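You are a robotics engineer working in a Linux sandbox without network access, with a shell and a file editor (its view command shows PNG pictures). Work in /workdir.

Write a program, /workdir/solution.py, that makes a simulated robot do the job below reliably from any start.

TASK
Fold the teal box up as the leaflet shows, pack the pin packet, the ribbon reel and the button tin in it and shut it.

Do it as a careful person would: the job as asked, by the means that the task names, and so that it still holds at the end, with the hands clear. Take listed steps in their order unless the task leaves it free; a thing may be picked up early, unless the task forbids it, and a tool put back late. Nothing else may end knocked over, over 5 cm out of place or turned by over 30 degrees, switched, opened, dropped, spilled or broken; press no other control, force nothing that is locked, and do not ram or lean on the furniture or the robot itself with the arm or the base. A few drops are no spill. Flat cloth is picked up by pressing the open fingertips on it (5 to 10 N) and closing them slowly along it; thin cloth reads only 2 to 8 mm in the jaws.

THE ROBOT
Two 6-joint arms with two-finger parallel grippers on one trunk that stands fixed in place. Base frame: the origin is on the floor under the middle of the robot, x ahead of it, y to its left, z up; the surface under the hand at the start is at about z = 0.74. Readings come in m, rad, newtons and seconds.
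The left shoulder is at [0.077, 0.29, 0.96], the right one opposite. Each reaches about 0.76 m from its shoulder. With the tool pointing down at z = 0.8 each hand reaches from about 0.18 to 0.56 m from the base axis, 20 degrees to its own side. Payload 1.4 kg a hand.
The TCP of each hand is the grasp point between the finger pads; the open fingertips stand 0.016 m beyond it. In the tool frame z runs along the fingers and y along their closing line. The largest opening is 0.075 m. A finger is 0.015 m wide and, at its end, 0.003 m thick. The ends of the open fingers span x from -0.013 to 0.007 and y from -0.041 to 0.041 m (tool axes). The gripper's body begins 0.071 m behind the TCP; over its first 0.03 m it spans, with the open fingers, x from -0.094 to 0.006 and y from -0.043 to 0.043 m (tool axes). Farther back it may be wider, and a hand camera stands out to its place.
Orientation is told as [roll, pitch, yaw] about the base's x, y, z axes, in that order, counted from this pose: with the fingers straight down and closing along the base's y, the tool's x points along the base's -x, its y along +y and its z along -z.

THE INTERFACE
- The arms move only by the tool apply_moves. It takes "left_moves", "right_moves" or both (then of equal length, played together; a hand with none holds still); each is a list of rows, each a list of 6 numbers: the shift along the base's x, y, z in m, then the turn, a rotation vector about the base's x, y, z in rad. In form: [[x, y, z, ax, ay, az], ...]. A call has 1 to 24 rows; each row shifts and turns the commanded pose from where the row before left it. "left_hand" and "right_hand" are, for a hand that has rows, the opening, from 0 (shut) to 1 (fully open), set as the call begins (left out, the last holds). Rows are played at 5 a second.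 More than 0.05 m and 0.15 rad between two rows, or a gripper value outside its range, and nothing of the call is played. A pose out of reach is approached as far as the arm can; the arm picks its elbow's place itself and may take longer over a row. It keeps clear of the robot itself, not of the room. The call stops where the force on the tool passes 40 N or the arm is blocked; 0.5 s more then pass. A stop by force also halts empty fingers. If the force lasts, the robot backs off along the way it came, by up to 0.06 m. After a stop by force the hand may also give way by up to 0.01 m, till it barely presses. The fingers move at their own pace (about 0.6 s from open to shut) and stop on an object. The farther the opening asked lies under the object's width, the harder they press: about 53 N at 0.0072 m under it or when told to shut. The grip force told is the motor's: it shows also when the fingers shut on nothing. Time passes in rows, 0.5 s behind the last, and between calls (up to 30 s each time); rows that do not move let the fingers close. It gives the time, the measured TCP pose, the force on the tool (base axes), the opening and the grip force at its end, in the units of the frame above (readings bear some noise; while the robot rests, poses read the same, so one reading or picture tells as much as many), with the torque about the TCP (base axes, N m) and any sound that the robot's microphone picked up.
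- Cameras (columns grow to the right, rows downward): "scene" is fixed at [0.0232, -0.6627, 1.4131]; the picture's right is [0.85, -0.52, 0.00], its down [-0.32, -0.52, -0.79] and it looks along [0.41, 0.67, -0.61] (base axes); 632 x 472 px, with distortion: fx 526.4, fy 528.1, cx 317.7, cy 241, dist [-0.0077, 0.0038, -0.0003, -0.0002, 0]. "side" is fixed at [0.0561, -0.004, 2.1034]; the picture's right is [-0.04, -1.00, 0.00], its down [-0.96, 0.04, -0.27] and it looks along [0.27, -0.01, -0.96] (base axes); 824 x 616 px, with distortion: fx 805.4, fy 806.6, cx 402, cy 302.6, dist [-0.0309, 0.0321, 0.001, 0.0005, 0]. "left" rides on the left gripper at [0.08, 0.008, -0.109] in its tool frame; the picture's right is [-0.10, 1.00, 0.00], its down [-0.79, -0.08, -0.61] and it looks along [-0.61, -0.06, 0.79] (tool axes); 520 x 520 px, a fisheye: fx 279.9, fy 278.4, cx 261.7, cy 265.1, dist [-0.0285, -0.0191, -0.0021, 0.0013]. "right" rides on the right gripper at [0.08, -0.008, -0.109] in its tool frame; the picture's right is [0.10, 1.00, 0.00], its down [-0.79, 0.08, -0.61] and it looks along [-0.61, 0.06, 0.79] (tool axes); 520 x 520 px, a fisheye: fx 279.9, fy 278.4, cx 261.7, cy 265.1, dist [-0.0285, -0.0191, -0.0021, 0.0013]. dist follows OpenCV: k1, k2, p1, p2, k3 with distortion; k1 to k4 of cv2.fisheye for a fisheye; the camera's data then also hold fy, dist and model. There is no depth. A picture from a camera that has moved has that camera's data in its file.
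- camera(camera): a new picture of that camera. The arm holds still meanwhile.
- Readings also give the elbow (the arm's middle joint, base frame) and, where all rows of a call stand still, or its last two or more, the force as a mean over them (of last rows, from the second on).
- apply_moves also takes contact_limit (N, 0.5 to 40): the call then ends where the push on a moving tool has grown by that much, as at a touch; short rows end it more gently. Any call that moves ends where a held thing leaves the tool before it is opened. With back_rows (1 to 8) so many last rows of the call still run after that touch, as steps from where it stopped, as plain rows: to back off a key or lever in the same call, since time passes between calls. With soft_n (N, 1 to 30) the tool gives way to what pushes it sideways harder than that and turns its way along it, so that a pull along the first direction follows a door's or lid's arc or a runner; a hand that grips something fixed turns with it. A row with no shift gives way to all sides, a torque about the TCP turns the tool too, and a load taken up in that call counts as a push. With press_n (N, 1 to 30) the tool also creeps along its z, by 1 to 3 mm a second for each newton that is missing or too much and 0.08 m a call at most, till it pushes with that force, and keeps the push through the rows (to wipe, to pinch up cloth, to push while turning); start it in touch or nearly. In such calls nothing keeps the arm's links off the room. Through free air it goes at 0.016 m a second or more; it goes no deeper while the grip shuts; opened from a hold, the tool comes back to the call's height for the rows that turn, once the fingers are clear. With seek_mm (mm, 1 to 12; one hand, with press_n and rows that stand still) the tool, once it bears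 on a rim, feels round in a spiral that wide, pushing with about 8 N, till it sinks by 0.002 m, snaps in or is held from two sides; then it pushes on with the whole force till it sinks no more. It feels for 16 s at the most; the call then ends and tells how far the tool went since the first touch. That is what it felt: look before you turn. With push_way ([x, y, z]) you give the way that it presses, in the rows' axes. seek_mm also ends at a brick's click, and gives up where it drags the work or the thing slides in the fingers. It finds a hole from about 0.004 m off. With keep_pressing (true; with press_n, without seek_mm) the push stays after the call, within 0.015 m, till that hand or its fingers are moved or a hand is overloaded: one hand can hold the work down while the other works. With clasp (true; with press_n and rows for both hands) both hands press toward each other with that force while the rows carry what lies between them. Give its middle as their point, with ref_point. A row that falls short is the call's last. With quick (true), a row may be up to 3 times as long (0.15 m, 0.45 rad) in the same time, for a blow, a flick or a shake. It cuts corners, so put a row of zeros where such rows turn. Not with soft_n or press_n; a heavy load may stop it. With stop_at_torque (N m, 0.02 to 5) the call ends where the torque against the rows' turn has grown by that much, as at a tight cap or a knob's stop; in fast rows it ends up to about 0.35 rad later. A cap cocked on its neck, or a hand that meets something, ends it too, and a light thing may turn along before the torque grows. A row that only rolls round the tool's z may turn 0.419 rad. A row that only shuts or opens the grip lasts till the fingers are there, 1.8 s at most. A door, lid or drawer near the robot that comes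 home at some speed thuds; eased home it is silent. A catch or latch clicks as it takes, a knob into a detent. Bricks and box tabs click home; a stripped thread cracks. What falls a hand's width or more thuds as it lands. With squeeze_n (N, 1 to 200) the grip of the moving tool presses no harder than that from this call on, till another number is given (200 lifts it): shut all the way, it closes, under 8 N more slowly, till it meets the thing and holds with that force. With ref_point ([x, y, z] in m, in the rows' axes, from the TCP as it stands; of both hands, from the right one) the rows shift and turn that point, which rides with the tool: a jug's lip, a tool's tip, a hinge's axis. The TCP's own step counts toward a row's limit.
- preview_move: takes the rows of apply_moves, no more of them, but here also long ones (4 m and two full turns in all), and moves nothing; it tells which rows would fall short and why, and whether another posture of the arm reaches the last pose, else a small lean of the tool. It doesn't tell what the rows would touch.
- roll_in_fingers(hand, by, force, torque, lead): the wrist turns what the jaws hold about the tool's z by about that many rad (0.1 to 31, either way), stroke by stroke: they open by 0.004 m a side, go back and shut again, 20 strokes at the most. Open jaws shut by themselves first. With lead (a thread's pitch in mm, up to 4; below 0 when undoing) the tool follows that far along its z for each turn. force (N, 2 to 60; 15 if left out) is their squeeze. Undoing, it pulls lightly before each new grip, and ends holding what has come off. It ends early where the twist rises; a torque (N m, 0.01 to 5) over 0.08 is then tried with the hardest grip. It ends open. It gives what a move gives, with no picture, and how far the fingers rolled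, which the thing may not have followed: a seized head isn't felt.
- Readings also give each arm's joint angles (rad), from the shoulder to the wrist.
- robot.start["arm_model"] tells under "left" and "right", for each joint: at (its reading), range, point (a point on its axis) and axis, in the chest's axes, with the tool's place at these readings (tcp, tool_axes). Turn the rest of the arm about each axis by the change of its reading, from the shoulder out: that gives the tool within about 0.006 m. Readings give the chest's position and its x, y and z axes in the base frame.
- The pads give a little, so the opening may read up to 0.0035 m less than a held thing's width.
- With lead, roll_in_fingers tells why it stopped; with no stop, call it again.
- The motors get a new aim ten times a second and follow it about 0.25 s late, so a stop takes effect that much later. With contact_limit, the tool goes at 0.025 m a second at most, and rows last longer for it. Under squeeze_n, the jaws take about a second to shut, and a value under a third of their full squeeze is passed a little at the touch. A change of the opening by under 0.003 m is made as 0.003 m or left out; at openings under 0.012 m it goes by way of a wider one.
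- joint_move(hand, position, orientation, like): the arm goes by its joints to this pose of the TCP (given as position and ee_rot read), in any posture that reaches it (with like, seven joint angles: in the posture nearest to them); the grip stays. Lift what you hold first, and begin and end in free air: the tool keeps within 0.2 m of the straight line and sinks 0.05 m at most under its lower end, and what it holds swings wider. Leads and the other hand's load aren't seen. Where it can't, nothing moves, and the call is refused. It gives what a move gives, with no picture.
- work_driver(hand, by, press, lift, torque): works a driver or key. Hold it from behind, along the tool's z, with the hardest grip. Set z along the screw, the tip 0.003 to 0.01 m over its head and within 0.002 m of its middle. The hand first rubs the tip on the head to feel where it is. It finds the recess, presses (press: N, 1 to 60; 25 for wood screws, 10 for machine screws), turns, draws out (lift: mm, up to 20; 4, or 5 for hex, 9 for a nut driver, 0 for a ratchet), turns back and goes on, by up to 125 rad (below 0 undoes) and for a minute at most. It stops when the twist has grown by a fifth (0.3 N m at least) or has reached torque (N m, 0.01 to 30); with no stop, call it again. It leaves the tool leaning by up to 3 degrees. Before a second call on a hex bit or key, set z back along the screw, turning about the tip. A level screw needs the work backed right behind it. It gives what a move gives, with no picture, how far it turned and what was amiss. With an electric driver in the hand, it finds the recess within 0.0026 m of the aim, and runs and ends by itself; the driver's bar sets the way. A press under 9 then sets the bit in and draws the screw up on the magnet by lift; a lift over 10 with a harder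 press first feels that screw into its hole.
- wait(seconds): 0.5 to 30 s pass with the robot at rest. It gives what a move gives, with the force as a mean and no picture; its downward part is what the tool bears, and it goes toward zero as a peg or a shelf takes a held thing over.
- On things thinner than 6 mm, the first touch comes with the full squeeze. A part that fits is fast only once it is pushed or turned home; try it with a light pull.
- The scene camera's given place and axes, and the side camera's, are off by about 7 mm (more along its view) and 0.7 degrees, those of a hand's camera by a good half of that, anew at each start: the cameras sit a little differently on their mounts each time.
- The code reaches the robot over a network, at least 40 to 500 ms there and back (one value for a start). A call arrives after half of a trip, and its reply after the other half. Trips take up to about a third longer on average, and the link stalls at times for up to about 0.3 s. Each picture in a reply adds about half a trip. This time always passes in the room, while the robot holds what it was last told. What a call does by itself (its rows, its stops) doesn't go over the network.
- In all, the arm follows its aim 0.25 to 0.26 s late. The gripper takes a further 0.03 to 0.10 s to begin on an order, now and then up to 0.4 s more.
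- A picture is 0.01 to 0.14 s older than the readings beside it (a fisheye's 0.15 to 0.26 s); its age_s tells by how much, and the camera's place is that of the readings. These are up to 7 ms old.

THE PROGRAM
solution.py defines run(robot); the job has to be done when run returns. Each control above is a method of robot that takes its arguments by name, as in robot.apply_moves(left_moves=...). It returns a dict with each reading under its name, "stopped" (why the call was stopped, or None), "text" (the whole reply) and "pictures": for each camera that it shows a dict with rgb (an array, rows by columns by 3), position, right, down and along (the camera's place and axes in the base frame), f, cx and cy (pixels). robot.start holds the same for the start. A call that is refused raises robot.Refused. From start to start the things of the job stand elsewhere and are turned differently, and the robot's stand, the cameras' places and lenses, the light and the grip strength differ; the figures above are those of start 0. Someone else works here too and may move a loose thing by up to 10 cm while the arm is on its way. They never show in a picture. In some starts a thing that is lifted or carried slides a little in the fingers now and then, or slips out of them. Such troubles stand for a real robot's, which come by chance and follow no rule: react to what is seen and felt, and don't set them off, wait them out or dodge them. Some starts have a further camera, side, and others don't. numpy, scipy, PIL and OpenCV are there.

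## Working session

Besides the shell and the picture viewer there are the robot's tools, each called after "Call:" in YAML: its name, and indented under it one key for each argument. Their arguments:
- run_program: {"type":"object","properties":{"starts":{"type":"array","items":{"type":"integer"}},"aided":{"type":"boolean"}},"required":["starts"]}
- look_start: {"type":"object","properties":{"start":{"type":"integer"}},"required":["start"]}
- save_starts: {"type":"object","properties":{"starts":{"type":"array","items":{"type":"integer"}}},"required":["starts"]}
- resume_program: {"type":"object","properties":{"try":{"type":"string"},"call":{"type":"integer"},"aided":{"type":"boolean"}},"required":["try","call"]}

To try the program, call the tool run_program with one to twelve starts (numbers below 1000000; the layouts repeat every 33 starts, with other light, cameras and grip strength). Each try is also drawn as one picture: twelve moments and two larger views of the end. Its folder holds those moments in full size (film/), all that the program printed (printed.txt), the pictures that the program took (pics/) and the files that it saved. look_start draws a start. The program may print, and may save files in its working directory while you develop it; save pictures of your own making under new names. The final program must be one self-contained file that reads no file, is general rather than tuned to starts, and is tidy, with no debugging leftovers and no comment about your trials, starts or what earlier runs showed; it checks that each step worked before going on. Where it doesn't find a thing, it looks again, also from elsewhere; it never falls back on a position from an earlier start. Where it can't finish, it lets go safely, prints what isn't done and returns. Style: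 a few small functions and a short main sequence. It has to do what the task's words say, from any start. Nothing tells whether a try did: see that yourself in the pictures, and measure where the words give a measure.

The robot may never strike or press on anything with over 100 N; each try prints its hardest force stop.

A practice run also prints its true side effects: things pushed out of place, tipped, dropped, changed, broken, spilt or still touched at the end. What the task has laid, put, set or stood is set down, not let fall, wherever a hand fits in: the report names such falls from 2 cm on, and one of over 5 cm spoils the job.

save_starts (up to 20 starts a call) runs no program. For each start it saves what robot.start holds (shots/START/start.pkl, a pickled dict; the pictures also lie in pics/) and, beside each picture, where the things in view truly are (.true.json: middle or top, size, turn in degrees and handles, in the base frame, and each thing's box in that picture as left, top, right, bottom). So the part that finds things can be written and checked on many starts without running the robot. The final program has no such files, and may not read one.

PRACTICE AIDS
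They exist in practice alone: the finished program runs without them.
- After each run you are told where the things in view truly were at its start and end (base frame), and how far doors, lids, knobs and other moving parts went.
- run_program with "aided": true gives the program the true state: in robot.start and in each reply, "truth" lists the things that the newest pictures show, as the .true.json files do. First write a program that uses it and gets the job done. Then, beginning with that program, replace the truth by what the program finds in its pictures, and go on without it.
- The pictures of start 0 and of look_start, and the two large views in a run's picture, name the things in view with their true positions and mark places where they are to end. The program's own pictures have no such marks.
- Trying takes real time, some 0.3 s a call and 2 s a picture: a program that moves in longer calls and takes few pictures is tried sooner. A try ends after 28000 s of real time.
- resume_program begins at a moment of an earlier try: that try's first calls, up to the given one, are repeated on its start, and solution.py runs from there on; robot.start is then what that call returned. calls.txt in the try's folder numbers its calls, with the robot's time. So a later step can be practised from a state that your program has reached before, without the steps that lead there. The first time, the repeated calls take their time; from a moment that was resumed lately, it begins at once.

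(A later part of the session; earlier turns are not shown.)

Call:
run_program:
  starts: [114,118,124,129,101,108,115,120,99,106,111,126]
  aided: true

```text
start 114: the program ran to its end; ended at 1035 s after 501 calls; force stops 0; side effects: notions is still touched; notions roll is still touched; picture: runs/084_start114/film.png
truly, at the start (base frame, m): teal box middle [0.416, -0.252, 0.741], turned -115.0 degrees; pin packet middle [0.25, -0.008, 0.756], turned 87.0 degrees; teal box inside top [0.417, -0.253, 0.743], turned -115.0 degrees; ribbon reel middle [0.326, -0.011, 0.756], turned -96.0 degrees; button tin middle [0.4, -0.028, 0.756], turned 76.0 degrees; goods tray middle [0.325, -0.016, 0.745], turned 84.0 degrees; teal box right front ear middle [0.281, -0.303, 0.741], turned to -0.0 degrees (shut 90.0, open 0.0); teal box front wall middle [0.327, -0.21, 0.741], turned to -0.0 degrees (shut 90.0, open 0.0); teal box wall top middle [0.304, -0.2, 0.741], turned to -0.0 degrees (shut 90.0, open 0.0); teal box inner wall middle [0.282, -0.189, 0.741], turned to 0.0 degrees (shut 90.0, open 0.0); teal box right side middle [0.372, -0.345, 0.741], turned to 0.0 degrees (shut 90.0, open 0.0); teal box left front ear middle [0.369, -0.116, 0.741], turned to -0.0 degrees (shut 90.0, open 0.0); teal box left side middle [0.46, -0.159, 0.741], turned to 0.0 degrees (shut 90.0, open 0.0); teal box right back ear middle [0.46, -0.387, 0.741], turned to 0.0 degrees (shut 90.0, open 0.0); teal box back wall middle [0.505, -0.294, 0.741], turned to -0.0 degrees (shut 90.0, open 0.0); teal box left back ear middle [0.548, -0.2, 0.741], turned to 0.0 degrees (shut 90.0, open 0.0)
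truly, at the end (base frame, m): teal box middle [0.399, -0.194, 0.741], turned 162.0 degrees; pin packet middle [0.25, -0.007, 0.756], turned 87.0 degrees; teal box inside top [0.398, -0.196, 0.743], turned 162.0 degrees; ribbon reel middle [0.325, -0.01, 0.756], turned -96.0 degrees; button tin middle [0.4, -0.026, 0.756], turned 76.0 degrees; teal box inner wall middle [0.42, -0.128, 0.764], turned to 95.5 degrees (shut 90.0, open 0.0); teal box front wall middle [0.422, -0.121, 0.763], turned to 89.3 degrees (shut 90.0, open 0.0); teal box lid flap middle [0.323, -0.433, 0.827], turned to 63.1 degrees (shut 90.0, open 0.0); teal box left side middle [0.477, -0.219, 0.763], turned to 88.7 degrees (shut 90.0, open 0.0); teal box wall top middle [0.421, -0.124, 0.785], turned to 83.5 degrees (shut 90.0, open 0.0); teal box left front ear middle [0.473, -0.141, 0.764], turned to 89.5 degrees (shut 90.0, open 0.0); teal box right side middle [0.321, -0.169, 0.763], turned to 88.7 degrees (shut 90.0, open 0.0); teal box left back ear middle [0.432, -0.281, 0.763], turned to 90.3 degrees (shut 90.0, open 0.0); teal box right front ear middle [0.369, -0.108, 0.764], turned to 89.5 degrees (shut 90.0, open 0.0); teal box back wall middle [0.369, -0.286, 0.75], turned to 21.9 degrees (shut 90.0, open 0.0); teal box right back ear middle [0.321, -0.248, 0.763], turned to 85.9 degrees (shut 90.0, open 0.0)
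truly, parts that move: teal box right front ear turns from 90 (shut) to 0 (open) degrees: -0 at the start, -3.2 to 149.9 on the way, 89.5 at the end; teal box front wall turns from 90 (shut) to 0 (open) degrees: -0 at the start, -0.1 to 91.2 on the way, 89.3 at the end; teal box wall top turns from 90 (shut) to 0 (open) degrees: -0 at the start, -0 to 85.7 on the way, 83.5 at the end; teal box inner wall turns from 90 (shut) to 0 (open) degrees: 0 at the start, -0.1 to 113.1 on the way, 95.5 at the end; teal box right side turns from 90 (shut) to 0 (open) degrees: 0 at the start, 0 to 135.9 on the way, 88.7 at the end; teal box left front ear turns from 90 (shut) to 0 (open) degrees: -0 at the start, -11.3 to 154.9 on the way, 89.5 at the end; teal box left side turns from 90 (shut) to 0 (open) degrees: 0 at the start, 0 to 139.8 on the way, 88.7 at the end; teal box right back ear turns from 90 (shut) to 0 (open) degrees: 0 at the start, -3.2 to 147.7 on the way, 85.9 at the end
FAILED Trouble('the back wall does not come up')
t1035 F92 Rim81 In99 B23 Fl62 LS90 LF91 LB91 LW90 RS89 RF90 RB87 RW98

start 118: the program ran to its end; ended at 142 s after 62 calls; force stops 0; side effects: none; picture: runs/084_start118/film.png
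truly, at the start (base frame, m): teal box middle [0.33, -0.127, 0.741], turned 172.0 degrees; pin packet middle [0.487, 0.228, 0.756], turned -93.0 degrees; teal box inside top [0.33, -0.128, 0.743], turned 172.0 degrees; ribbon reel middle [0.412, 0.232, 0.756], turned 84.0 degrees; button tin middle [0.337, 0.249, 0.756], turned -104.0 degrees; teal box right front ear middle [0.242, -0.013, 0.741], turned to -0.0 degrees (shut 90.0, open 0.0); teal box front wall middle [0.344, -0.029, 0.741], turned to -0.0 degrees (shut 90.0, open 0.0); goods tray middle [0.412, 0.236, 0.745], turned -96.0 degrees; teal box wall top middle [0.347, -0.005, 0.741], turned to -0.0 degrees (shut 90.0, open 0.0); teal box right side middle [0.228, -0.112, 0.741], turned to 0.0 degrees (shut 90.0, open 0.0); teal box inner wall middle [0.351, 0.02, 0.741], turned to 0.0 degrees (shut 90.0, open 0.0); teal box left front ear middle [0.446, -0.042, 0.741], turned to -0.0 degrees (shut 90.0, open 0.0); teal box right back ear middle [0.214, -0.209, 0.741], turned to 0.0 degrees (shut 90.0, open 0.0); teal box left side middle [0.432, -0.141, 0.741], turned to 0.0 degrees (shut 90.0, open 0.0); teal box back wall middle [0.316, -0.224, 0.741], turned to -0.0 degrees (shut 90.0, open 0.0); teal box left back ear middle [0.418, -0.238, 0.741], turned to 0.0 degrees (shut 90.0, open 0.0)
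truly, at the end (base frame, m): teal box middle [0.339, -0.122, 0.742], turned 171.0 degrees; pin packet middle [0.487, 0.228, 0.756], turned -93.0 degrees; teal box inside top [0.339, -0.124, 0.743], turned 171.0 degrees; ribbon reel middle [0.412, 0.232, 0.756], turned 84.0 degrees; button tin middle [0.337, 0.249, 0.756], turned -104.0 degrees; teal box left side middle [0.437, -0.139, 0.754], turned to 35.5 degrees (shut 90.0, open 0.0); teal box left front ear middle [0.454, -0.04, 0.754], turned to -0.0 degrees (shut 90.0, open 0.0); teal box left back ear middle [0.421, -0.235, 0.754], turned to 0.2 degrees (shut 90.0, open 0.0); teal box front wall middle [0.356, -0.025, 0.742], turned to 0.2 degrees (shut 90.0, open 0.0); teal box back wall middle [0.323, -0.219, 0.742], turned to 0.0 degrees (shut 90.0, open 0.0); teal box wall top middle [0.36, -0.001, 0.742], turned to -0.1 degrees (shut 90.0, open 0.0); teal box inner wall middle [0.364, 0.023, 0.742], turned to -0.0 degrees (shut 90.0, open 0.0); teal box right side middle [0.238, -0.105, 0.742], turned to 0.2 degrees (shut 90.0, open 0.0); teal box left lid wing middle [0.4, -0.329, 0.742], turned to 0.2 degrees (shut 90.0, open 0.0); teal box right front ear middle [0.254, -0.007, 0.742], turned to 0.3 degrees (shut 90.0, open 0.0); teal box right back ear middle [0.222, -0.202, 0.742], turned to 0.4 degrees (shut 90.0, open 0.0)
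truly, parts that move: teal box right front ear turns from 90 (shut) to 0 (open) degrees: -0 at the start, -0 to 0.3 on the way, 0.3 at the end; teal box front wall turns from 90 (shut) to 0 (open) degrees: -0 at the start, -0 to 0.3 on the way, 0.2 at the end; teal box wall top turns from 90 (shut) to 0 (open) degrees: -0 at the start, -0.1 to -0 on the way, -0.1 at the end; teal box right side turns from 90 (shut) to 0 (open) degrees: 0 at the start, 0 to 0.2 on the way, 0.2 at the end; teal box inner wall turns from 90 (shut) to 0 (open) degrees: 0 at the start, 0 to 0 on the way, -0 at the end; teal box left front ear turns from 90 (shut) to 0 (open) degrees: -0 at the start, -0 to -0 on the way, -0 at the end; teal box right back ear turns from 90 (shut) to 0 (open) degrees: 0 at the start, 0 to 0.4 on the way, 0.4 at the end; teal box left side turns from 90 (shut) to 0 (open) degrees: 0 at the start, 0 to 95.2 on the way, 35.5 at the end
FAILED Trouble('the right side does not stay folded')
t142 LS35

start 124: the program ran to its end; ended at 1316 s after 634 calls; force stops 1, the hardest at 40 N; side effects: none; picture: runs/084_start124/film.png
truly, at the start (base frame, m): teal box middle [0.494, -0.261, 0.741], turned -172.0 degrees; pin packet middle [0.715, -0.06, 0.756], turned -169.0 degrees; teal box inside top [0.494, -0.263, 0.743], turned -172.0 degrees; ribbon reel middle [0.699, 0.014, 0.756], turned 8.0 degrees; button tin middle [0.697, 0.09, 0.756], turned -180.0 degrees; teal box right side middle [0.392, -0.276, 0.741], turned to 0.0 degrees (shut 90.0, open 0.0); teal box right back ear middle [0.407, -0.373, 0.741], turned to 0.0 degrees (shut 90.0, open 0.0); teal box right front ear middle [0.378, -0.177, 0.741], turned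 to -0.0 degrees (shut 90.0, open 0.0); teal box back wall middle [0.508, -0.358, 0.741], turned to -0.0 degrees (shut 90.0, open 0.0); teal box front wall middle [0.48, -0.164, 0.741], turned to -0.0 degrees (shut 90.0, open 0.0); teal box wall top middle [0.476, -0.139, 0.741], turned to -0.0 degrees (shut 90.0, open 0.0); teal box right lid wing middle [0.43, -0.467, 0.741], turned to 0.0 degrees (shut 90.0, open 0.0); teal box inner wall middle [0.473, -0.115, 0.741], turned to 0.0 degrees (shut 90.0, open 0.0); teal box lid middle [0.522, -0.45, 0.741], turned to 0.0 degrees (shut 90.0, open 0.0); teal box left side middle [0.596, -0.246, 0.741], turned to 0.0 degrees (shut 90.0, open 0.0); teal box left back ear middle [0.61, -0.343, 0.741], turned to 0.0 degrees (shut 90.0, open 0.0)
truly, at the end (base frame, m): teal box middle [0.409, -0.089, 0.741], turned 179.0 degrees; pin packet middle [0.365, -0.078, 0.753], turned 83.0 degrees; teal box inside top [0.409, -0.09, 0.743], turned 179.0 degrees; ribbon reel middle [0.447, -0.102, 0.753], turned -34.0 degrees; button tin middle [0.435, -0.054, 0.753], turned 136.0 degrees; teal box left lid wing middle [0.483, -0.194, 0.834], turned to 96.6 degrees (shut 90.0, open 0.0); teal box left side middle [0.491, -0.09, 0.763], turned to 88.7 degrees (shut 90.0, open 0.0); teal box lid flap middle [0.408, -0.199, 0.909], turned to 67.8 degrees (shut 90.0, open 0.0); teal box left back ear middle [0.466, -0.162, 0.763], turned to 90.8 degrees (shut 90.0, open 0.0); teal box left front ear middle [0.465, -0.016, 0.764], turned to 89.5 degrees (shut 90.0, open 0.0); teal box lid middle [0.408, -0.21, 0.83], turned to 63.0 degrees (shut 90.0, open 0.0); teal box wall top middle [0.41, -0.015, 0.785], turned to 82.5 degrees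 (shut 90.0, open 0.0); teal box inner wall middle [0.41, -0.019, 0.764], turned to 96.5 degrees (shut 90.0, open 0.0); teal box front wall middle [0.41, -0.012, 0.763], turned to 89.4 degrees (shut 90.0, open 0.0); teal box back wall middle [0.408, -0.185, 0.75], turned to 23.2 degrees (shut 90.0, open 0.0); goods tray middle [0.704, 0.014, 0.745], turned -172.0 degrees
truly, parts that move: teal box right side turns from 90 (shut) to 0 (open) degrees: 0 at the start, 0 to 141.3 on the way, 88.6 at the end; teal box right back ear turns from 90 (shut) to 0 (open) degrees: 0 at the start, -14.3 to 139.3 on the way, 81.9 at the end; teal box right front ear turns from 90 (shut) to 0 (open) degrees: -0 at the start, -14.3 to 149.3 on the way, 89.6 at the end; teal box back wall turns from 90 (shut) to 0 (open) degrees: -0 at the start, -2.6 to 90.6 on the way, 23.2 at the end; teal box front wall turns from 90 (shut) to 0 (open) degrees: -0 at the start, -0.1 to 90.7 on the way, 89.4 at the end; teal box wall top turns from 90 (shut) to 0 (open) degrees: -0 at the start, -0 to 93.7 on the way, 82.5 at the end; teal box right lid wing turns from 90 (shut) to 0 (open) degrees: 0 at the start, 0 to 158.9 on the way, 94.6 at the end; teal box inner wall turns from 90 (shut) to 0 (open) degrees: 0 at the start, 0 to 108.9 on the way, 96.5 at the end
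t1316 F89 Rim80 In99 B88 Lid92 Fl56 LS89 LF93 LB91 LW91 RS90 RF89 RB74 RW96

start 129: the program ran to its end; ended at 1296 s after 628 calls; force stops 0; side effects: none; picture: runs/084_start129/film.png
truly, at the start (base frame, m): teal box middle [0.408, -0.023, 0.741], turned -117.0 degrees; pin packet middle [0.608, 0.198, 0.756], turned -127.0 degrees; teal box inside top [0.409, -0.024, 0.743], turned -117.0 degrees; ribbon reel middle [0.547, 0.243, 0.756], turned 50.0 degrees; button tin middle [0.495, 0.298, 0.756], turned -138.0 degrees; teal box right front ear middle [0.272, -0.068, 0.741], turned to -0.0 degrees (shut 90.0, open 0.0); teal box front wall middle [0.321, 0.022, 0.741], turned to -0.0 degrees (shut 90.0, open 0.0); teal box wall top middle [0.299, 0.034, 0.741], turned to -0.0 degrees (shut 90.0, open 0.0); teal box inner wall middle [0.277, 0.045, 0.741], turned to 0.0 degrees (shut 90.0, open 0.0); teal box right side middle [0.361, -0.114, 0.741], turned to 0.0 degrees (shut 90.0, open 0.0); teal box left front ear middle [0.366, 0.115, 0.741], turned to -0.0 degrees (shut 90.0, open 0.0); teal box right back ear middle [0.447, -0.159, 0.741], turned to 0.0 degrees (shut 90.0, open 0.0); teal box left side middle [0.455, 0.069, 0.741], turned to 0.0 degrees (shut 90.0, open 0.0); teal box back wall middle [0.495, -0.068, 0.741], turned to -0.0 degrees (shut 90.0, open 0.0); goods tray middle [0.55, 0.247, 0.745], turned -130.0 degrees; teal box left back ear middle [0.542, 0.024, 0.741], turned to 0.0 degrees (shut 90.0, open 0.0)
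truly, at the end (base frame, m): teal box middle [0.394, -0.175, 0.741], turned 180.0 degrees; pin packet middle [0.356, -0.181, 0.753], turned 91.0 degrees; teal box inside top [0.394, -0.177, 0.743], turned 180.0 degrees; ribbon reel middle [0.421, -0.215, 0.753], turned -108.0 degrees; button tin middle [0.424, -0.155, 0.753], turned 52.0 degrees; teal box right lid wing middle [0.318, -0.18, 0.765], turned to 93.8 degrees (shut 90.0, open 0.0); teal box right side middle [0.312, -0.175, 0.763], turned to 89.7 degrees (shut 90.0, open 0.0); teal box lid middle [0.394, -0.183, 0.781], turned to 95.4 degrees (shut 90.0, open 0.0); teal box right back ear middle [0.336, -0.248, 0.763], turned to 89.4 degrees (shut 90.0, open 0.0); teal box wall top middle [0.394, -0.102, 0.785], turned to 86.9 degrees (shut 90.0, open 0.0); teal box right front ear middle [0.34, -0.102, 0.763], turned to 89.5 degrees (shut 90.0, open 0.0); teal box back wall middle [0.393, -0.253, 0.763], turned to 87.2 degrees (shut 90.0, open 0.0); teal box inner wall middle [0.394, -0.106, 0.764], turned to 92.1 degrees (shut 90.0, open 0.0); teal box lid flap middle [0.394, -0.11, 0.761], turned to 84.2 degrees (shut 90.0, open 0.0); teal box front wall middle [0.394, -0.099, 0.763], turned to 89.3 degrees (shut 90.0, open 0.0); teal box left back ear middle [0.45, -0.249, 0.763], turned to 89.5 degrees (shut 90.0, open 0.0)
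truly, parts that move: teal box right front ear turns from 90 (shut) to 0 (open) degrees: -0 at the start, -10.2 to 147.3 on the way, 89.5 at the end; teal box front wall turns from 90 (shut) to 0 (open) degrees: -0 at the start, -0.1 to 90.9 on the way, 89.3 at the end; teal box wall top turns from 90 (shut) to 0 (open) degrees: -0 at the start, -0 to 90.7 on the way, 86.9 at the end; teal box inner wall turns from 90 (shut) to 0 (open) degrees: 0 at the start, 0 to 114.3 on the way, 92.1 at the end; teal box right side turns from 90 (shut) to 0 (open) degrees: 0 at the start, 0 to 139.2 on the way, 89.7 at the end; teal box left front ear turns from 90 (shut) to 0 (open) degrees: -0 at the start, -22.3 to 155.3 on the way, 89.5 at the end; teal box right back ear turns from 90 (shut) to 0 (open) degrees: 0 at the start, -10.1 to 141.2 on the way, 89.4 at the end; teal box left side turns from 90 (shut) to 0 (open) degrees: 0 at the start, 0 to 143.9 on the way, 89.7 at the end
t1296 F91 Rim80 In98 B87 Lid92 Fl75 LS90 LF92 LB90 LW92 RS90 RF89 RB86 RW96

start 101: the program ran to its end; ended at 1153 s after 558 calls; force stops 0; side effects: none; picture: runs/084_start101/film.png
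truly, at the start (base frame, m): teal box middle [0.409, -0.32, 0.741], turned -157.0 degrees; pin packet middle [0.487, 0.037, 0.756], turned -118.0 degrees; teal box inside top [0.41, -0.321, 0.743], turned -157.0 degrees; ribbon reel middle [0.42, 0.071, 0.756], turned 59.0 degrees; button tin middle [0.359, 0.117, 0.756], turned -129.0 degrees; teal box right side middle [0.314, -0.359, 0.741], turned to 0.0 degrees (shut 90.0, open 0.0); teal box right back ear middle [0.351, -0.449, 0.741], turned to 0.0 degrees (shut 90.0, open 0.0); teal box back wall middle [0.447, -0.41, 0.741], turned to -0.0 degrees (shut 90.0, open 0.0); teal box right front ear middle [0.275, -0.267, 0.741], turned to -0.0 degrees (shut 90.0, open 0.0); teal box front wall middle [0.371, -0.229, 0.741], turned to -0.0 degrees (shut 90.0, open 0.0); teal box wall top middle [0.362, -0.206, 0.741], turned to -0.0 degrees (shut 90.0, open 0.0); teal box left side middle [0.504, -0.28, 0.741], turned to 0.0 degrees (shut 90.0, open 0.0); teal box inner wall middle [0.352, -0.183, 0.741], turned to 0.0 degrees (shut 90.0, open 0.0); teal box left back ear middle [0.541, -0.37, 0.741], turned to 0.0 degrees (shut 90.0, open 0.0); teal box right lid wing middle [0.397, -0.535, 0.741], turned to 0.0 degrees (shut 90.0, open 0.0); teal box lid middle [0.482, -0.496, 0.741], turned to 0.0 degrees (shut 90.0, open 0.0)
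truly, at the end (base frame, m): teal box middle [0.393, -0.18, 0.741], turned 176.0 degrees; pin packet middle [0.357, -0.185, 0.753], turned -92.0 degrees; teal box inside top [0.393, -0.182, 0.743], turned 176.0 degrees; ribbon reel middle [0.417, -0.217, 0.753], turned -106.0 degrees; button tin middle [0.418, -0.165, 0.753], turned -147.0 degrees; teal box right lid wing middle [0.317, -0.18, 0.765], turned to 94.0 degrees (shut 90.0, open 0.0); teal box right side middle [0.311, -0.175, 0.763], turned to 89.7 degrees (shut 90.0, open 0.0); teal box right back ear middle [0.331, -0.25, 0.763], turned to 89.3 degrees (shut 90.0, open 0.0); teal box lid middle [0.392, -0.187, 0.781], turned to 95.4 degrees (shut 90.0, open 0.0); teal box back wall middle [0.388, -0.258, 0.763], turned to 87.3 degrees (shut 90.0, open 0.0); teal box wall top middle [0.398, -0.107, 0.785], turned to 79.9 degrees (shut 90.0, open 0.0); teal box right front ear middle [0.343, -0.103, 0.763], turned to 89.5 degrees (shut 90.0, open 0.0); teal box inner wall middle [0.398, -0.111, 0.765], turned to 99.0 degrees (shut 90.0, open 0.0); teal box lid flap middle [0.397, -0.115, 0.761], turned to 84.2 degrees (shut 90.0, open 0.0); teal box front wall middle [0.398, -0.103, 0.763], turned to 89.4 degrees (shut 90.0, open 0.0); teal box left back ear middle [0.445, -0.257, 0.763], turned to 89.3 degrees (shut 90.0, open 0.0)
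truly, parts that move: teal box right side turns from 90 (shut) to 0 (open) degrees: 0 at the start, 0 to 140.2 on the way, 89.7 at the end; teal box right back ear turns from 90 (shut) to 0 (open) degrees: 0 at the start, -8.6 to 133.3 on the way, 89.3 at the end; teal box back wall turns from 90 (shut) to 0 (open) degrees: -0 at the start, -1.3 to 90.6 on the way, 87.3 at the end; teal box right front ear turns from 90 (shut) to 0 (open) degrees: -0 at the start, -8.3 to 150.4 on the way, 89.5 at the end; teal box front wall turns from 90 (shut) to 0 (open) degrees: -0 at the start, -0.1 to 91.2 on the way, 89.4 at the end; teal box wall top turns from 90 (shut) to 0 (open) degrees: -0 at the start, -0 to 88.8 on the way, 79.9 at the end; teal box left side turns from 90 (shut) to 0 (open) degrees: 0 at the start, 0 to 140.1 on the way, 89.7 at the end; teal box inner wall turns from 90 (shut) to 0 (open) degrees: 0 at the start, 0 to 111.2 on the way, 99 at the end
t1153 F90 Rim80 In98 B86 Lid108 Fl87 LS90 LF92 LB90 LW91 RS89 RF87 RB85 RW95

start 108: the program ran to its end; ended at 988 s after 448 calls; force stops 0; side effects: notions lid is still touched; notions flap is still touched; picture: runs/084_start108/film.png
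truly, at the start (base frame, m): teal box middle [0.437, -0.236, 0.741], turned -101.0 degrees; pin packet middle [0.522, 0.022, 0.756], turned -91.0 degrees; teal box inside top [0.439, -0.237, 0.743], turned -101.0 degrees; ribbon reel middle [0.447, 0.023, 0.756], turned 86.0 degrees; button tin middle [0.372, 0.038, 0.756], turned -102.0 degrees; teal box wall top middle [0.316, -0.214, 0.741], turned to -0.0 degrees (shut 90.0, open 0.0); teal box inner wall middle [0.292, -0.209, 0.741], turned to 0.0 degrees (shut 90.0, open 0.0); teal box front wall middle [0.34, -0.218, 0.741], turned to -0.0 degrees (shut 90.0, open 0.0); teal box right front ear middle [0.319, -0.319, 0.741], turned to -0.0 degrees (shut 90.0, open 0.0); teal box left front ear middle [0.357, -0.117, 0.741], turned to -0.0 degrees (shut 90.0, open 0.0); teal box right side middle [0.418, -0.338, 0.741], turned to 0.0 degrees (shut 90.0, open 0.0); yellow t-shirt middle [0.591, 0.357, 0.772], its own corners (two of the hem, then the upper outer ends) [[0.587, 0.436, 0.741], [0.595, 0.364, 0.741], [0.493, 0.308, 0.741], [0.668, 0.412, 0.741]], the middle of its top edge [0.568, 0.273, 0.745], 20% lying open; teal box left side middle [0.456, -0.135, 0.741], turned to 0.0 degrees (shut 90.0, open 0.0); teal box back wall middle [0.533, -0.255, 0.741], turned to -0.0 degrees (shut 90.0, open 0.0); teal box right back ear middle [0.514, -0.356, 0.741], turned to 0.0 degrees (shut 90.0, open 0.0); teal box left back ear middle [0.552, -0.153, 0.741], turned to 0.0 degrees (shut 90.0, open 0.0)
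truly, at the end (base frame, m): teal box middle [0.378, -0.394, 0.749], turned -21.0 degrees; pin packet middle [0.522, 0.022, 0.756], turned -91.0 degrees; teal box inside top [0.379, -0.393, 0.75], turned -21.0 degrees; ribbon reel middle [0.447, 0.023, 0.756], turned 86.0 degrees; button tin middle [0.372, 0.038, 0.756], turned -102.0 degrees; teal box lid flap middle [0.48, -0.134, 0.741], turned to 0.1 degrees (shut 90.0, open 0.0); teal box inner wall middle [0.348, -0.471, 0.811], turned to 62.1 degrees (shut 90.0, open 0.0); teal box wall top middle [0.342, -0.487, 0.796], turned to 23.9 degrees (shut 90.0, open 0.0); teal box front wall middle [0.346, -0.476, 0.774], turned to 52.8 degrees (shut 90.0, open 0.0); teal box lid middle [0.447, -0.216, 0.741], turned to 0.1 degrees (shut 90.0, open 0.0); teal box left front ear middle [0.301, -0.439, 0.777], turned to 93.1 degrees (shut 90.0, open 0.0); teal box right front ear middle [0.408, -0.477, 0.78], turned to 99.3 degrees (shut 90.0, open 0.0); teal box right lid wing middle [0.535, -0.248, 0.742], turned to 0.2 degrees (shut 90.0, open 0.0); teal box left lid wing middle [0.362, -0.18, 0.742], turned to 0.2 degrees (shut 90.0, open 0.0); teal box left side middle [0.302, -0.363, 0.77], turned to 88.1 degrees (shut 90.0, open 0.0); teal box right side middle [0.458, -0.423, 0.77], turned to 81.2 degrees (shut 90.0, open 0.0)
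truly, parts that move: teal box wall top turns from 90 (shut) to 0 (open) degrees: -0 at the start, -0.1 to 98.2 on the way, 23.9 at the end; teal box inner wall turns from 90 (shut) to 0 (open) degrees: 0 at the start, -0.1 to 115 on the way, 62.1 at the end; teal box front wall turns from 90 (shut) to 0 (open) degrees: -0 at the start, -0 to 91.6 on the way, 52.8 at the end; teal box right front ear turns from 90 (shut) to 0 (open) degrees: -0 at the start, -3.6 to 167.3 on the way, 99.3 at the end; teal box left front ear turns from 90 (shut) to 0 (open) degrees: -0 at the start, -31.3 to 155.7 on the way, 93.1 at the end; teal box right side turns from 90 (shut) to 0 (open) degrees: 0 at the start, 0 to 136.1 on the way, 81.2 at the end; teal box left side turns from 90 (shut) to 0 (open) degrees: 0 at the start, 0 to 147.4 on the way, 88.1 at the end; teal box back wall turns from 90 (shut) to 0 (open) degrees: -0 at the start, -0.8 to 18.6 on the way, 6.4 at the end
FAILED Trouble('the front wall does not stay rolled in')
t988 F48 Rim52 In62 LS89 LF87 LB88 LW15 RS77 RF64 RB78 RW4

start 115: the program ran to its end; ended at 1242 s after 588 calls; force stops 0; side effects: none; picture: runs/084_start115/film.png
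truly, at the start (base frame, m): teal box middle [0.433, -0.272, 0.741], turned -168.0 degrees; pin packet middle [0.34, -0.002, 0.756], turned 171.0 degrees; teal box inside top [0.434, -0.273, 0.743], turned -168.0 degrees; ribbon reel middle [0.351, 0.073, 0.756], turned -12.0 degrees; button tin middle [0.376, 0.145, 0.756], turned 160.0 degrees; teal box right front ear middle [0.312, -0.194, 0.741], turned to -0.0 degrees (shut 90.0, open 0.0); teal box front wall middle [0.414, -0.175, 0.741], turned to -0.0 degrees (shut 90.0, open 0.0); teal box right side middle [0.332, -0.292, 0.741], turned to 0.0 degrees (shut 90.0, open 0.0); teal box wall top middle [0.409, -0.151, 0.741], turned to -0.0 degrees (shut 90.0, open 0.0); teal box inner wall middle [0.404, -0.127, 0.741], turned to 0.0 degrees (shut 90.0, open 0.0); teal box right back ear middle [0.353, -0.388, 0.741], turned to 0.0 degrees (shut 90.0, open 0.0); teal box left front ear middle [0.514, -0.152, 0.741], turned to -0.0 degrees (shut 90.0, open 0.0); yellow t-shirt middle [0.541, 0.307, 0.772], its own corners (two of the hem, then the upper outer ends) [[0.537, 0.386, 0.741], [0.545, 0.314, 0.741], [0.443, 0.258, 0.741], [0.618, 0.362, 0.741]], the middle of its top edge [0.518, 0.223, 0.745], 20% lying open; sewing caddy middle [0.527, 0.64, 0.767], turned -90.0 degrees; teal box back wall middle [0.453, -0.368, 0.741], turned to -0.0 degrees (shut 90.0, open 0.0); teal box left side middle [0.535, -0.251, 0.741], turned to 0.0 degrees (shut 90.0, open 0.0)
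truly, at the end (base frame, m): teal box middle [0.413, -0.197, 0.741], turned 175.0 degrees; pin packet middle [0.373, -0.206, 0.753], turned -95.0 degrees; teal box inside top [0.413, -0.198, 0.743], turned 175.0 degrees; ribbon reel middle [0.44, -0.235, 0.753], turned -58.0 degrees; button tin middle [0.442, -0.183, 0.753], turned 164.0 degrees; teal box right lid wing middle [0.337, -0.195, 0.765], turned to 96.0 degrees (shut 90.0, open 0.0); teal box right side middle [0.332, -0.19, 0.763], turned to 89.7 degrees (shut 90.0, open 0.0); teal box lid middle [0.412, -0.204, 0.781], turned to 95.4 degrees (shut 90.0, open 0.0); teal box right back ear middle [0.35, -0.265, 0.763], turned to 89.3 degrees (shut 90.0, open 0.0); teal box right front ear middle [0.365, -0.119, 0.763], turned to 89.5 degrees (shut 90.0, open 0.0); teal box wall top middle [0.419, -0.123, 0.785], turned to 83.5 degrees (shut 90.0, open 0.0); teal box back wall middle [0.407, -0.274, 0.763], turned to 87.3 degrees (shut 90.0, open 0.0); teal box inner wall middle [0.419, -0.127, 0.764], turned to 95.5 degrees (shut 90.0, open 0.0); teal box lid flap middle [0.418, -0.132, 0.761], turned to 84.2 degrees (shut 90.0, open 0.0); teal box front wall middle [0.419, -0.12, 0.763], turned to 89.3 degrees (shut 90.0, open 0.0); teal box left back ear middle [0.464, -0.275, 0.763], turned to 89.3 degrees (shut 90.0, open 0.0)
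truly, parts that move: teal box right front ear turns from 90 (shut) to 0 (open) degrees: -0 at the start, -6.6 to 151.2 on the way, 89.5 at the end; teal box front wall turns from 90 (shut) to 0 (open) degrees: -0 at the start, -0.1 to 90.9 on the way, 89.3 at the end; teal box right side turns from 90 (shut) to 0 (open) degrees: 0 at the start, 0 to 137.5 on the way, 89.7 at the end; teal box wall top turns from 90 (shut) to 0 (open) degrees: -0 at the start, -0 to 85.1 on the way, 83.5 at the end; teal box inner wall turns from 90 (shut) to 0 (open) degrees: 0 at the start, 0 to 110.3 on the way, 95.5 at the end; teal box right back ear turns from 90 (shut) to 0 (open) degrees: 0 at the start, -6.6 to 144.2 on the way, 89.3 at the end; teal box left front ear turns from 90 (shut) to 0 (open) degrees: -0 at the start, -23.7 to 155.5 on the way, 89.5 at the end; teal box back wall turns from 90 (shut) to 0 (open) degrees: -0 at the start, -1.9 to 90.6 on the way, 87.3 at the end
t1242 F90 Rim80 In98 B88 Lid94 Fl87 LS91 LF92 LB91 LW89 RS90 RF90 RB85 RW97

start 120: the program ran to its end; ended at 1393 s after 640 calls; force stops 0; side effects: none; picture: runs/084_start120/film.png
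truly, at the start (base frame, m): teal box middle [0.384, -0.256, 0.741], turned -112.0 degrees; pin packet middle [0.484, -0.01, 0.756], turned 175.0 degrees; teal box inside top [0.385, -0.257, 0.743], turned -112.0 degrees; ribbon reel middle [0.49, 0.065, 0.756], turned -8.0 degrees; button tin middle [0.51, 0.139, 0.756], turned 164.0 degrees; teal box right side middle [0.345, -0.352, 0.741], turned to 0.0 degrees (shut 90.0, open 0.0); teal box back wall middle [0.475, -0.293, 0.741], turned to -0.0 degrees (shut 90.0, open 0.0); teal box front wall middle [0.293, -0.219, 0.741], turned to -0.0 degrees (shut 90.0, open 0.0); teal box left side middle [0.423, -0.161, 0.741], turned to 0.0 degrees (shut 90.0, open 0.0); teal box wall top middle [0.27, -0.21, 0.741], turned to -0.0 degrees (shut 90.0, open 0.0); teal box right back ear middle [0.435, -0.388, 0.741], turned to 0.0 degrees (shut 90.0, open 0.0); teal box right front ear middle [0.252, -0.314, 0.741], turned to -0.0 degrees (shut 90.0, open 0.0); teal box inner wall middle [0.247, -0.201, 0.741], turned to 0.0 degrees (shut 90.0, open 0.0); teal box left back ear middle [0.513, -0.198, 0.741], turned to 0.0 degrees (shut 90.0, open 0.0); teal box left front ear middle [0.33, -0.123, 0.741], turned to -0.0 degrees (shut 90.0, open 0.0); teal box lid middle [0.561, -0.328, 0.741], turned to 0.0 degrees (shut 90.0, open 0.0)
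truly, at the end (base frame, m): teal box middle [0.399, -0.195, 0.741], turned 174.0 degrees; pin packet middle [0.363, -0.201, 0.753], turned -98.0 degrees; teal box inside top [0.399, -0.197, 0.743], turned 174.0 degrees; ribbon reel middle [0.415, -0.225, 0.753], turned -152.0 degrees; button tin middle [0.432, -0.177, 0.753], turned 26.0 degrees; teal box right lid wing middle [0.323, -0.193, 0.765], turned to 95.4 degrees (shut 90.0, open 0.0); teal box right side middle [0.318, -0.187, 0.763], turned to 89.8 degrees (shut 90.0, open 0.0); teal box lid middle [0.398, -0.202, 0.781], turned to 95.4 degrees (shut 90.0, open 0.0); teal box right back ear middle [0.334, -0.263, 0.763], turned to 89.3 degrees (shut 90.0, open 0.0); teal box wall top middle [0.406, -0.122, 0.785], turned to 82.5 degrees (shut 90.0, open 0.0); teal box right front ear middle [0.352, -0.117, 0.763], turned to 89.5 degrees (shut 90.0, open 0.0); teal box back wall middle [0.391, -0.273, 0.763], turned to 87.3 degrees (shut 90.0, open 0.0); teal box inner wall middle [0.406, -0.126, 0.764], turned to 96.5 degrees (shut 90.0, open 0.0); teal box lid flap middle [0.405, -0.131, 0.761], turned to 84.2 degrees (shut 90.0, open 0.0); teal box front wall middle [0.407, -0.119, 0.763], turned to 89.4 degrees (shut 90.0, open 0.0); teal box left back ear middle [0.448, -0.274, 0.763], turned to 89.4 degrees (shut 90.0, open 0.0)
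truly, parts that move: teal box right side turns from 90 (shut) to 0 (open) degrees: 0 at the start, 0 to 136.9 on the way, 89.8 at the end; teal box back wall turns from 90 (shut) to 0 (open) degrees: -0 at the start, -1.5 to 90.6 on the way, 87.3 at the end; teal box front wall turns from 90 (shut) to 0 (open) degrees: -0 at the start, -0 to 90.9 on the way, 89.4 at the end; teal box left side turns from 90 (shut) to 0 (open) degrees: 0 at the start, 0 to 147 on the way, 89.7 at the end; teal box wall top turns from 90 (shut) to 0 (open) degrees: -0 at the start, -0 to 84.6 on the way, 82.5 at the end; teal box right back ear turns from 90 (shut) to 0 (open) degrees: 0 at the start, -5.3 to 135 on the way, 89.3 at the end; teal box right front ear turns from 90 (shut) to 0 (open) degrees: -0 at the start, -5.3 to 152.2 on the way, 89.5 at the end; teal box inner wall turns from 90 (shut) to 0 (open) degrees: 0 at the start, 0 to 111.5 on the way, 96.5 at the end
t1393 F90 Rim80 In98 B87 Lid91 Fl75 LS90 LF89 LB92 LW92 RS90 RF91 RB86 RW98

start 99: the program ran to its end; ended at 1218 s after 555 calls; force stops 0; side effects: none; picture: runs/084_start99/film.png
truly, at the start (base frame, m): teal box middle [0.394, -0.15, 0.741], turned -110.0 degrees; pin packet middle [0.333, 0.212, 0.756], turned 30.0 degrees; teal box inside top [0.395, -0.15, 0.743], turned -110.0 degrees; ribbon reel middle [0.371, 0.148, 0.756], turned -153.0 degrees; button tin middle [0.397, 0.076, 0.756], turned 19.0 degrees; teal box front wall middle [0.302, -0.115, 0.741], turned to -0.0 degrees (shut 90.0, open 0.0); teal box wall top middle [0.278, -0.107, 0.741], turned to -0.0 degrees (shut 90.0, open 0.0); teal box inner wall middle [0.255, -0.098, 0.741], turned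 to 0.0 degrees (shut 90.0, open 0.0); teal box left front ear middle [0.336, -0.018, 0.741], turned to -0.0 degrees (shut 90.0, open 0.0); teal box left side middle [0.43, -0.053, 0.741], turned to 0.0 degrees (shut 90.0, open 0.0); teal box right front ear middle [0.264, -0.211, 0.741], turned to -0.0 degrees (shut 90.0, open 0.0); teal box right side middle [0.358, -0.246, 0.741], turned to 0.0 degrees (shut 90.0, open 0.0); goods tray middle [0.366, 0.145, 0.745], turned 27.0 degrees; teal box back wall middle [0.486, -0.184, 0.741], turned to -0.0 degrees (shut 90.0, open 0.0); teal box left back ear middle [0.521, -0.087, 0.741], turned to 0.0 degrees (shut 90.0, open 0.0); teal box right back ear middle [0.449, -0.28, 0.741], turned to 0.0 degrees (shut 90.0, open 0.0)
truly, at the end (base frame, m): teal box middle [0.403, -0.172, 0.741], turned 179.0 degrees; pin packet middle [0.365, -0.186, 0.753], turned -89.0 degrees; teal box inside top [0.403, -0.174, 0.743], turned 179.0 degrees; ribbon reel middle [0.434, -0.207, 0.753], turned 36.0 degrees; button tin middle [0.434, -0.149, 0.753], turned -24.0 degrees; teal box right lid wing middle [0.328, -0.176, 0.765], turned to 96.9 degrees (shut 90.0, open 0.0); teal box right side middle [0.322, -0.171, 0.763], turned to 89.7 degrees (shut 90.0, open 0.0); teal box right back ear middle [0.345, -0.245, 0.763], turned to 89.3 degrees (shut 90.0, open 0.0); teal box lid middle [0.403, -0.179, 0.781], turned to 95.4 degrees (shut 90.0, open 0.0); teal box wall top middle [0.404, -0.099, 0.785], turned to 84.6 degrees (shut 90.0, open 0.0); teal box right front ear middle [0.35, -0.098, 0.763], turned to 89.5 degrees (shut 90.0, open 0.0); teal box back wall middle [0.402, -0.25, 0.763], turned to 87.3 degrees (shut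 90.0, open 0.0); teal box inner wall middle [0.404, -0.103, 0.764], turned to 94.4 degrees (shut 90.0, open 0.0); teal box lid flap middle [0.404, -0.107, 0.761], turned to 84.2 degrees (shut 90.0, open 0.0); teal box front wall middle [0.404, -0.095, 0.763], turned to 89.3 degrees (shut 90.0, open 0.0); teal box left back ear middle [0.46, -0.246, 0.763], turned to 89.5 degrees (shut 90.0, open 0.0)
truly, parts that move: teal box front wall turns from 90 (shut) to 0 (open) degrees: -0 at the start, -0.1 to 91 on the way, 89.3 at the end; teal box wall top turns from 90 (shut) to 0 (open) degrees: -0 at the start, -0 to 91.1 on the way, 84.6 at the end; teal box inner wall turns from 90 (shut) to 0 (open) degrees: 0 at the start, -0.1 to 111.1 on the way, 94.4 at the end; teal box left front ear turns from 90 (shut) to 0 (open) degrees: -0 at the start, -12.7 to 156.2 on the way, 89.5 at the end; teal box left side turns from 90 (shut) to 0 (open) degrees: 0 at the start, 0 to 140.4 on the way, 89.7 at the end; teal box right front ear turns from 90 (shut) to 0 (open) degrees: -0 at the start, -10.7 to 152 on the way, 89.5 at the end; teal box right side turns from 90 (shut) to 0 (open) degrees: 0 at the start, 0 to 141.2 on the way, 89.7 at the end; teal box back wall turns from 90 (shut) to 0 (open) degrees: -0 at the start, -1.1 to 90.6 on the way, 87.3 at the end
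t1217 F91 Rim80 In99 B88 Lid92 Fl75 LS91 LF93 LB91 LW92 RS90 RF91 RB86 RW99

start 106: the program ran to its end; ended at 1485 s after 657 calls; force stops 2, the hardest at 40 N; side effects: none; picture: runs/084_start106/film.png
truly, at the start (base frame, m): teal box middle [0.491, -0.204, 0.741], turned -110.0 degrees; pin packet middle [0.49, 0.178, 0.756], turned 88.0 degrees; teal box inside top [0.492, -0.205, 0.743], turned -110.0 degrees; ribbon reel middle [0.565, 0.177, 0.756], turned -95.0 degrees; button tin middle [0.64, 0.161, 0.756], turned 77.0 degrees; teal box inner wall middle [0.352, -0.153, 0.741], turned to 0.0 degrees (shut 90.0, open 0.0); teal box wall top middle [0.375, -0.161, 0.741], turned to -0.0 degrees (shut 90.0, open 0.0); teal box front wall middle [0.399, -0.17, 0.741], turned to -0.0 degrees (shut 90.0, open 0.0); teal box right front ear middle [0.361, -0.266, 0.741], turned to -0.0 degrees (shut 90.0, open 0.0); teal box left front ear middle [0.433, -0.073, 0.741], turned to -0.0 degrees (shut 90.0, open 0.0); teal box right side middle [0.455, -0.301, 0.741], turned to 0.0 degrees (shut 90.0, open 0.0); teal box left side middle [0.527, -0.107, 0.741], turned to 0.0 degrees (shut 90.0, open 0.0); teal box back wall middle [0.583, -0.238, 0.741], turned to -0.0 degrees (shut 90.0, open 0.0); teal box right back ear middle [0.547, -0.334, 0.741], turned to 0.0 degrees (shut 90.0, open 0.0); teal box left back ear middle [0.618, -0.141, 0.741], turned to 0.0 degrees (shut 90.0, open 0.0); yellow t-shirt middle [0.641, 0.407, 0.772], its own corners (two of the hem, then the upper outer ends) [[0.637, 0.486, 0.741], [0.645, 0.414, 0.741], [0.543, 0.358, 0.741], [0.718, 0.462, 0.741]], the middle of its top edge [0.618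, 0.323, 0.745], 20% lying open
truly, at the end (base frame, m): teal box middle [0.446, -0.079, 0.741], turned 168.0 degrees; pin packet middle [0.408, -0.087, 0.753], turned 80.0 degrees; teal box inside top [0.445, -0.08, 0.743], turned 168.0 degrees; ribbon reel middle [0.475, -0.105, 0.753], turned 132.0 degrees; button tin middle [0.479, -0.055, 0.753], turned -35.0 degrees; teal box lid flap middle [0.416, -0.215, 0.915], turned to 24.1 degrees (shut 90.0, open 0.0); teal box lid middle [0.418, -0.206, 0.828], turned to 56.9 degrees (shut 90.0, open 0.0); teal box right lid wing middle [0.348, -0.175, 0.834], turned to 96.8 degrees (shut 90.0, open 0.0); teal box left lid wing middle [0.498, -0.207, 0.834], turned to 86.9 degrees (shut 90.0, open 0.0); teal box right back ear middle [0.374, -0.139, 0.763], turned to 87.1 degrees (shut 90.0, open 0.0); teal box back wall middle [0.425, -0.173, 0.75], turned to 22.1 degrees (shut 90.0, open 0.0); teal box left back ear middle [0.487, -0.162, 0.763], turned to 91.5 degrees (shut 90.0, open 0.0); teal box right side middle [0.366, -0.061, 0.763], turned to 89.4 degrees (shut 90.0, open 0.0); teal box left side middle [0.526, -0.096, 0.763], turned to 89.2 degrees (shut 90.0, open 0.0); teal box wall top middle [0.461, -0.007, 0.785], turned to 85.5 degrees (shut 90.0, open 0.0); teal box inner wall middle [0.461, -0.01, 0.764], turned to 93.5 degrees (shut 90.0, open 0.0)
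truly, parts that move: teal box inner wall turns from 90 (shut) to 0 (open) degrees: 0 at the start, 0 to 113.4 on the way, 93.5 at the end; teal box wall top turns from 90 (shut) to 0 (open) degrees: -0 at the start, -0 to 89.8 on the way, 85.5 at the end; teal box front wall turns from 90 (shut) to 0 (open) degrees: -0 at the start, -0.1 to 90.8 on the way, 89.3 at the end; teal box right front ear turns from 90 (shut) to 0 (open) degrees: -0 at the start, -9.7 to 149.3 on the way, 89.5 at the end; teal box left front ear turns from 90 (shut) to 0 (open) degrees: -0 at the start, -24.4 to 156.4 on the way, 89.5 at the end; teal box right side turns from 90 (shut) to 0 (open) degrees: 0 at the start, 0 to 140.8 on the way, 89.4 at the end; teal box left side turns from 90 (shut) to 0 (open) degrees: 0 at the start, 0 to 146.8 on the way, 89.2 at the end; teal box back wall turns from 90 (shut) to 0 (open) degrees: -0 at the start, -0.6 to 90.6 on the way, 22.1 at the end
t1485 F89 Rim80 In98 B92 Lid108 Fl75 LS89 LF93 LB92 LW87 RS90 RF90 RB87 RW98

start 111: the program ran to its end; ended at 1202 s after 553 calls; force stops 0; side effects: none; picture: runs/084_start111/film.png
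truly, at the start (base frame, m): teal box middle [0.448, -0.177, 0.741], turned -171.0 degrees; pin packet middle [0.322, 0.143, 0.756], turned 108.0 degrees; teal box inside top [0.449, -0.179, 0.743], turned -171.0 degrees; ribbon reel middle [0.393, 0.167, 0.756], turned -75.0 degrees; button tin middle [0.469, 0.178, 0.756], turned 97.0 degrees; teal box right front ear middle [0.331, -0.094, 0.741], turned to -0.0 degrees (shut 90.0, open 0.0); teal box right side middle [0.347, -0.193, 0.741], turned to 0.0 degrees (shut 90.0, open 0.0); goods tray middle [0.394, 0.162, 0.745], turned 105.0 degrees; teal box front wall middle [0.433, -0.08, 0.741], turned to -0.0 degrees (shut 90.0, open 0.0); teal box wall top middle [0.429, -0.056, 0.741], turned to -0.0 degrees (shut 90.0, open 0.0); teal box inner wall middle [0.425, -0.031, 0.741], turned to 0.0 degrees (shut 90.0, open 0.0); teal box right back ear middle [0.362, -0.29, 0.741], turned to 0.0 degrees (shut 90.0, open 0.0); teal box back wall middle [0.464, -0.274, 0.741], turned to -0.0 degrees (shut 90.0, open 0.0); teal box left front ear middle [0.534, -0.062, 0.741], turned to -0.0 degrees (shut 90.0, open 0.0); teal box left side middle [0.55, -0.161, 0.741], turned to 0.0 degrees (shut 90.0, open 0.0); teal box right lid wing middle [0.387, -0.384, 0.741], turned to 0.0 degrees (shut 90.0, open 0.0)
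truly, at the end (base frame, m): teal box middle [0.406, -0.176, 0.741], turned -179.0 degrees; pin packet middle [0.367, -0.188, 0.753], turned 90.0 degrees; teal box inside top [0.406, -0.177, 0.743], turned -179.0 degrees; ribbon reel middle [0.435, -0.208, 0.753], turned 135.0 degrees; button tin middle [0.435, -0.148, 0.753], turned -55.0 degrees; teal box right lid wing middle [0.331, -0.181, 0.765], turned to 94.7 degrees (shut 90.0, open 0.0); teal box right side middle [0.325, -0.177, 0.763], turned to 89.7 degrees (shut 90.0, open 0.0); teal box right back ear middle [0.35, -0.25, 0.763], turned to 89.3 degrees (shut 90.0, open 0.0); teal box lid middle [0.406, -0.183, 0.781], turned to 95.4 degrees (shut 90.0, open 0.0); teal box right front ear middle [0.351, -0.103, 0.763], turned to 89.5 degrees (shut 90.0, open 0.0); teal box wall top middle [0.406, -0.102, 0.785], turned to 84.3 degrees (shut 90.0, open 0.0); teal box back wall middle [0.407, -0.253, 0.763], turned to 87.3 degrees (shut 90.0, open 0.0); teal box inner wall middle [0.406, -0.106, 0.764], turned to 94.7 degrees (shut 90.0, open 0.0); teal box lid flap middle [0.406, -0.111, 0.761], turned to 84.2 degrees (shut 90.0, open 0.0); teal box front wall middle [0.406, -0.099, 0.763], turned to 89.3 degrees (shut 90.0, open 0.0); teal box left back ear middle [0.464, -0.248, 0.763], turned to 89.6 degrees (shut 90.0, open 0.0)
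truly, parts that move: teal box right front ear turns from 90 (shut) to 0 (open) degrees: -0 at the start, -8.5 to 150.5 on the way, 89.5 at the end; teal box right side turns from 90 (shut) to 0 (open) degrees: 0 at the start, 0 to 140.3 on the way, 89.7 at the end; teal box front wall turns from 90 (shut) to 0 (open) degrees: -0 at the start, -0.1 to 91.1 on the way, 89.3 at the end; teal box wall top turns from 90 (shut) to 0 (open) degrees: -0 at the start, -0 to 86.3 on the way, 84.3 at the end; teal box inner wall turns from 90 (shut) to 0 (open) degrees: 0 at the start, 0 to 110.9 on the way, 94.7 at the end; teal box right back ear turns from 90 (shut) to 0 (open) degrees: 0 at the start, -8.8 to 145.4 on the way, 89.3 at the end; teal box back wall turns from 90 (shut) to 0 (open) degrees: -0 at the start, -1.9 to 90.6 on the way, 87.3 at the end; teal box left front ear turns from 90 (shut) to 0 (open) degrees: -0 at the start, -12.9 to 155.8 on the way, 89.5 at the end
t1202 F91 Rim80 In99 B86 Lid96 Fl75 LS90 LF92 LB93 LW94 RS90 RF89 RB87 RW96

start 126: the program ran to its end; ended at 1510 s after 624 calls; force stops 0; side effects: none; picture: runs/084_start126/film.png
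truly, at the start (base frame, m): teal box middle [0.443, -0.191, 0.741], turned 180.0 degrees; pin packet middle [0.505, 0.2, 0.756], turned 40.0 degrees; teal box inside top [0.443, -0.193, 0.743], turned 180.0 degrees; ribbon reel middle [0.554, 0.143, 0.756], turned -143.0 degrees; button tin middle [0.593, 0.077, 0.756], turned 29.0 degrees; teal box right side middle [0.34, -0.19, 0.741], turned to 0.0 degrees (shut 90.0, open 0.0); teal box right back ear middle [0.34, -0.288, 0.741], turned to 0.0 degrees (shut 90.0, open 0.0); teal box right front ear middle [0.341, -0.09, 0.741], turned to -0.0 degrees (shut 90.0, open 0.0); teal box back wall middle [0.442, -0.289, 0.741], turned to -0.0 degrees (shut 90.0, open 0.0); teal box front wall middle [0.444, -0.093, 0.741], turned to -0.0 degrees (shut 90.0, open 0.0); teal box wall top middle [0.444, -0.068, 0.741], turned to -0.0 degrees (shut 90.0, open 0.0); teal box inner wall middle [0.444, -0.043, 0.741], turned to 0.0 degrees (shut 90.0, open 0.0); teal box left side middle [0.546, -0.192, 0.741], turned to 0.0 degrees (shut 90.0, open 0.0); teal box right lid wing middle [0.349, -0.384, 0.741], turned to 0.0 degrees (shut 90.0, open 0.0); teal box left back ear middle [0.545, -0.289, 0.741], turned to 0.0 degrees (shut 90.0, open 0.0); teal box lid middle [0.442, -0.382, 0.741], turned to 0.0 degrees (shut 90.0, open 0.0)
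truly, at the end (base frame, m): teal box middle [0.382, -0.162, 0.741], turned -175.0 degrees; pin packet middle [0.357, -0.175, 0.753], turned -87.0 degrees; teal box inside top [0.383, -0.164, 0.743], turned -175.0 degrees; ribbon reel middle [0.423, -0.201, 0.753], turned 89.0 degrees; button tin middle [0.399, -0.121, 0.767], turned -146.0 degrees; teal box right lid wing middle [0.308, -0.173, 0.774], turned to 96.2 degrees (shut 90.0, open 0.0); teal box lid middle [0.383, -0.17, 0.79], turned to 88.8 degrees (shut 90.0, open 0.0); teal box right side middle [0.301, -0.17, 0.763], turned to 88.8 degrees (shut 90.0, open 0.0); teal box right back ear middle [0.332, -0.241, 0.763], turned to 89.2 degrees (shut 90.0, open 0.0); teal box wall top middle [0.376, -0.089, 0.785], turned to 84.3 degrees (shut 90.0, open 0.0); teal box lid flap middle [0.376, -0.098, 0.779], turned to 89.2 degrees (shut 90.0, open 0.0); teal box right front ear middle [0.321, -0.094, 0.764], turned to 89.5 degrees (shut 90.0, open 0.0); teal box back wall middle [0.389, -0.24, 0.763], turned to 86.7 degrees (shut 90.0, open 0.0); teal box inner wall middle [0.376, -0.093, 0.764], turned to 94.7 degrees (shut 90.0, open 0.0); teal box front wall middle [0.375, -0.086, 0.763], turned to 89.3 degrees (shut 90.0, open 0.0); teal box left back ear middle [0.446, -0.23, 0.763], turned to 89.2 degrees (shut 90.0, open 0.0)
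truly, parts that move: teal box right side turns from 90 (shut) to 0 (open) degrees: 0 at the start, 0 to 138.8 on the way, 88.8 at the end; teal box right back ear turns from 90 (shut) to 0 (open) degrees: 0 at the start, -9.2 to 144.9 on the way, 89.2 at the end; teal box right front ear turns from 90 (shut) to 0 (open) degrees: -0 at the start, -9.2 to 150.1 on the way, 89.5 at the end; teal box back wall turns from 90 (shut) to 0 (open) degrees: -0 at the start, -1.9 to 90.6 on the way, 86.7 at the end; teal box front wall turns from 90 (shut) to 0 (open) degrees: -0 at the start, -0 to 91.2 on the way, 89.3 at the end; teal box wall top turns from 90 (shut) to 0 (open) degrees: -0 at the start, -0 to 86 on the way, 84.3 at the end; teal box inner wall turns from 90 (shut) to 0 (open) degrees: 0 at the start, 0 to 111.7 on the way, 94.7 at the end; teal box left side turns from 90 (shut) to 0 (open) degrees: 0 at the start, 0 to 139.7 on the way, 88.8 at the end
t1509 F87 Rim80 In98 B93 Lid91 Fl36 LS89 LF93 LB91 LW90 RS90 RF90 RB86 RW98
```

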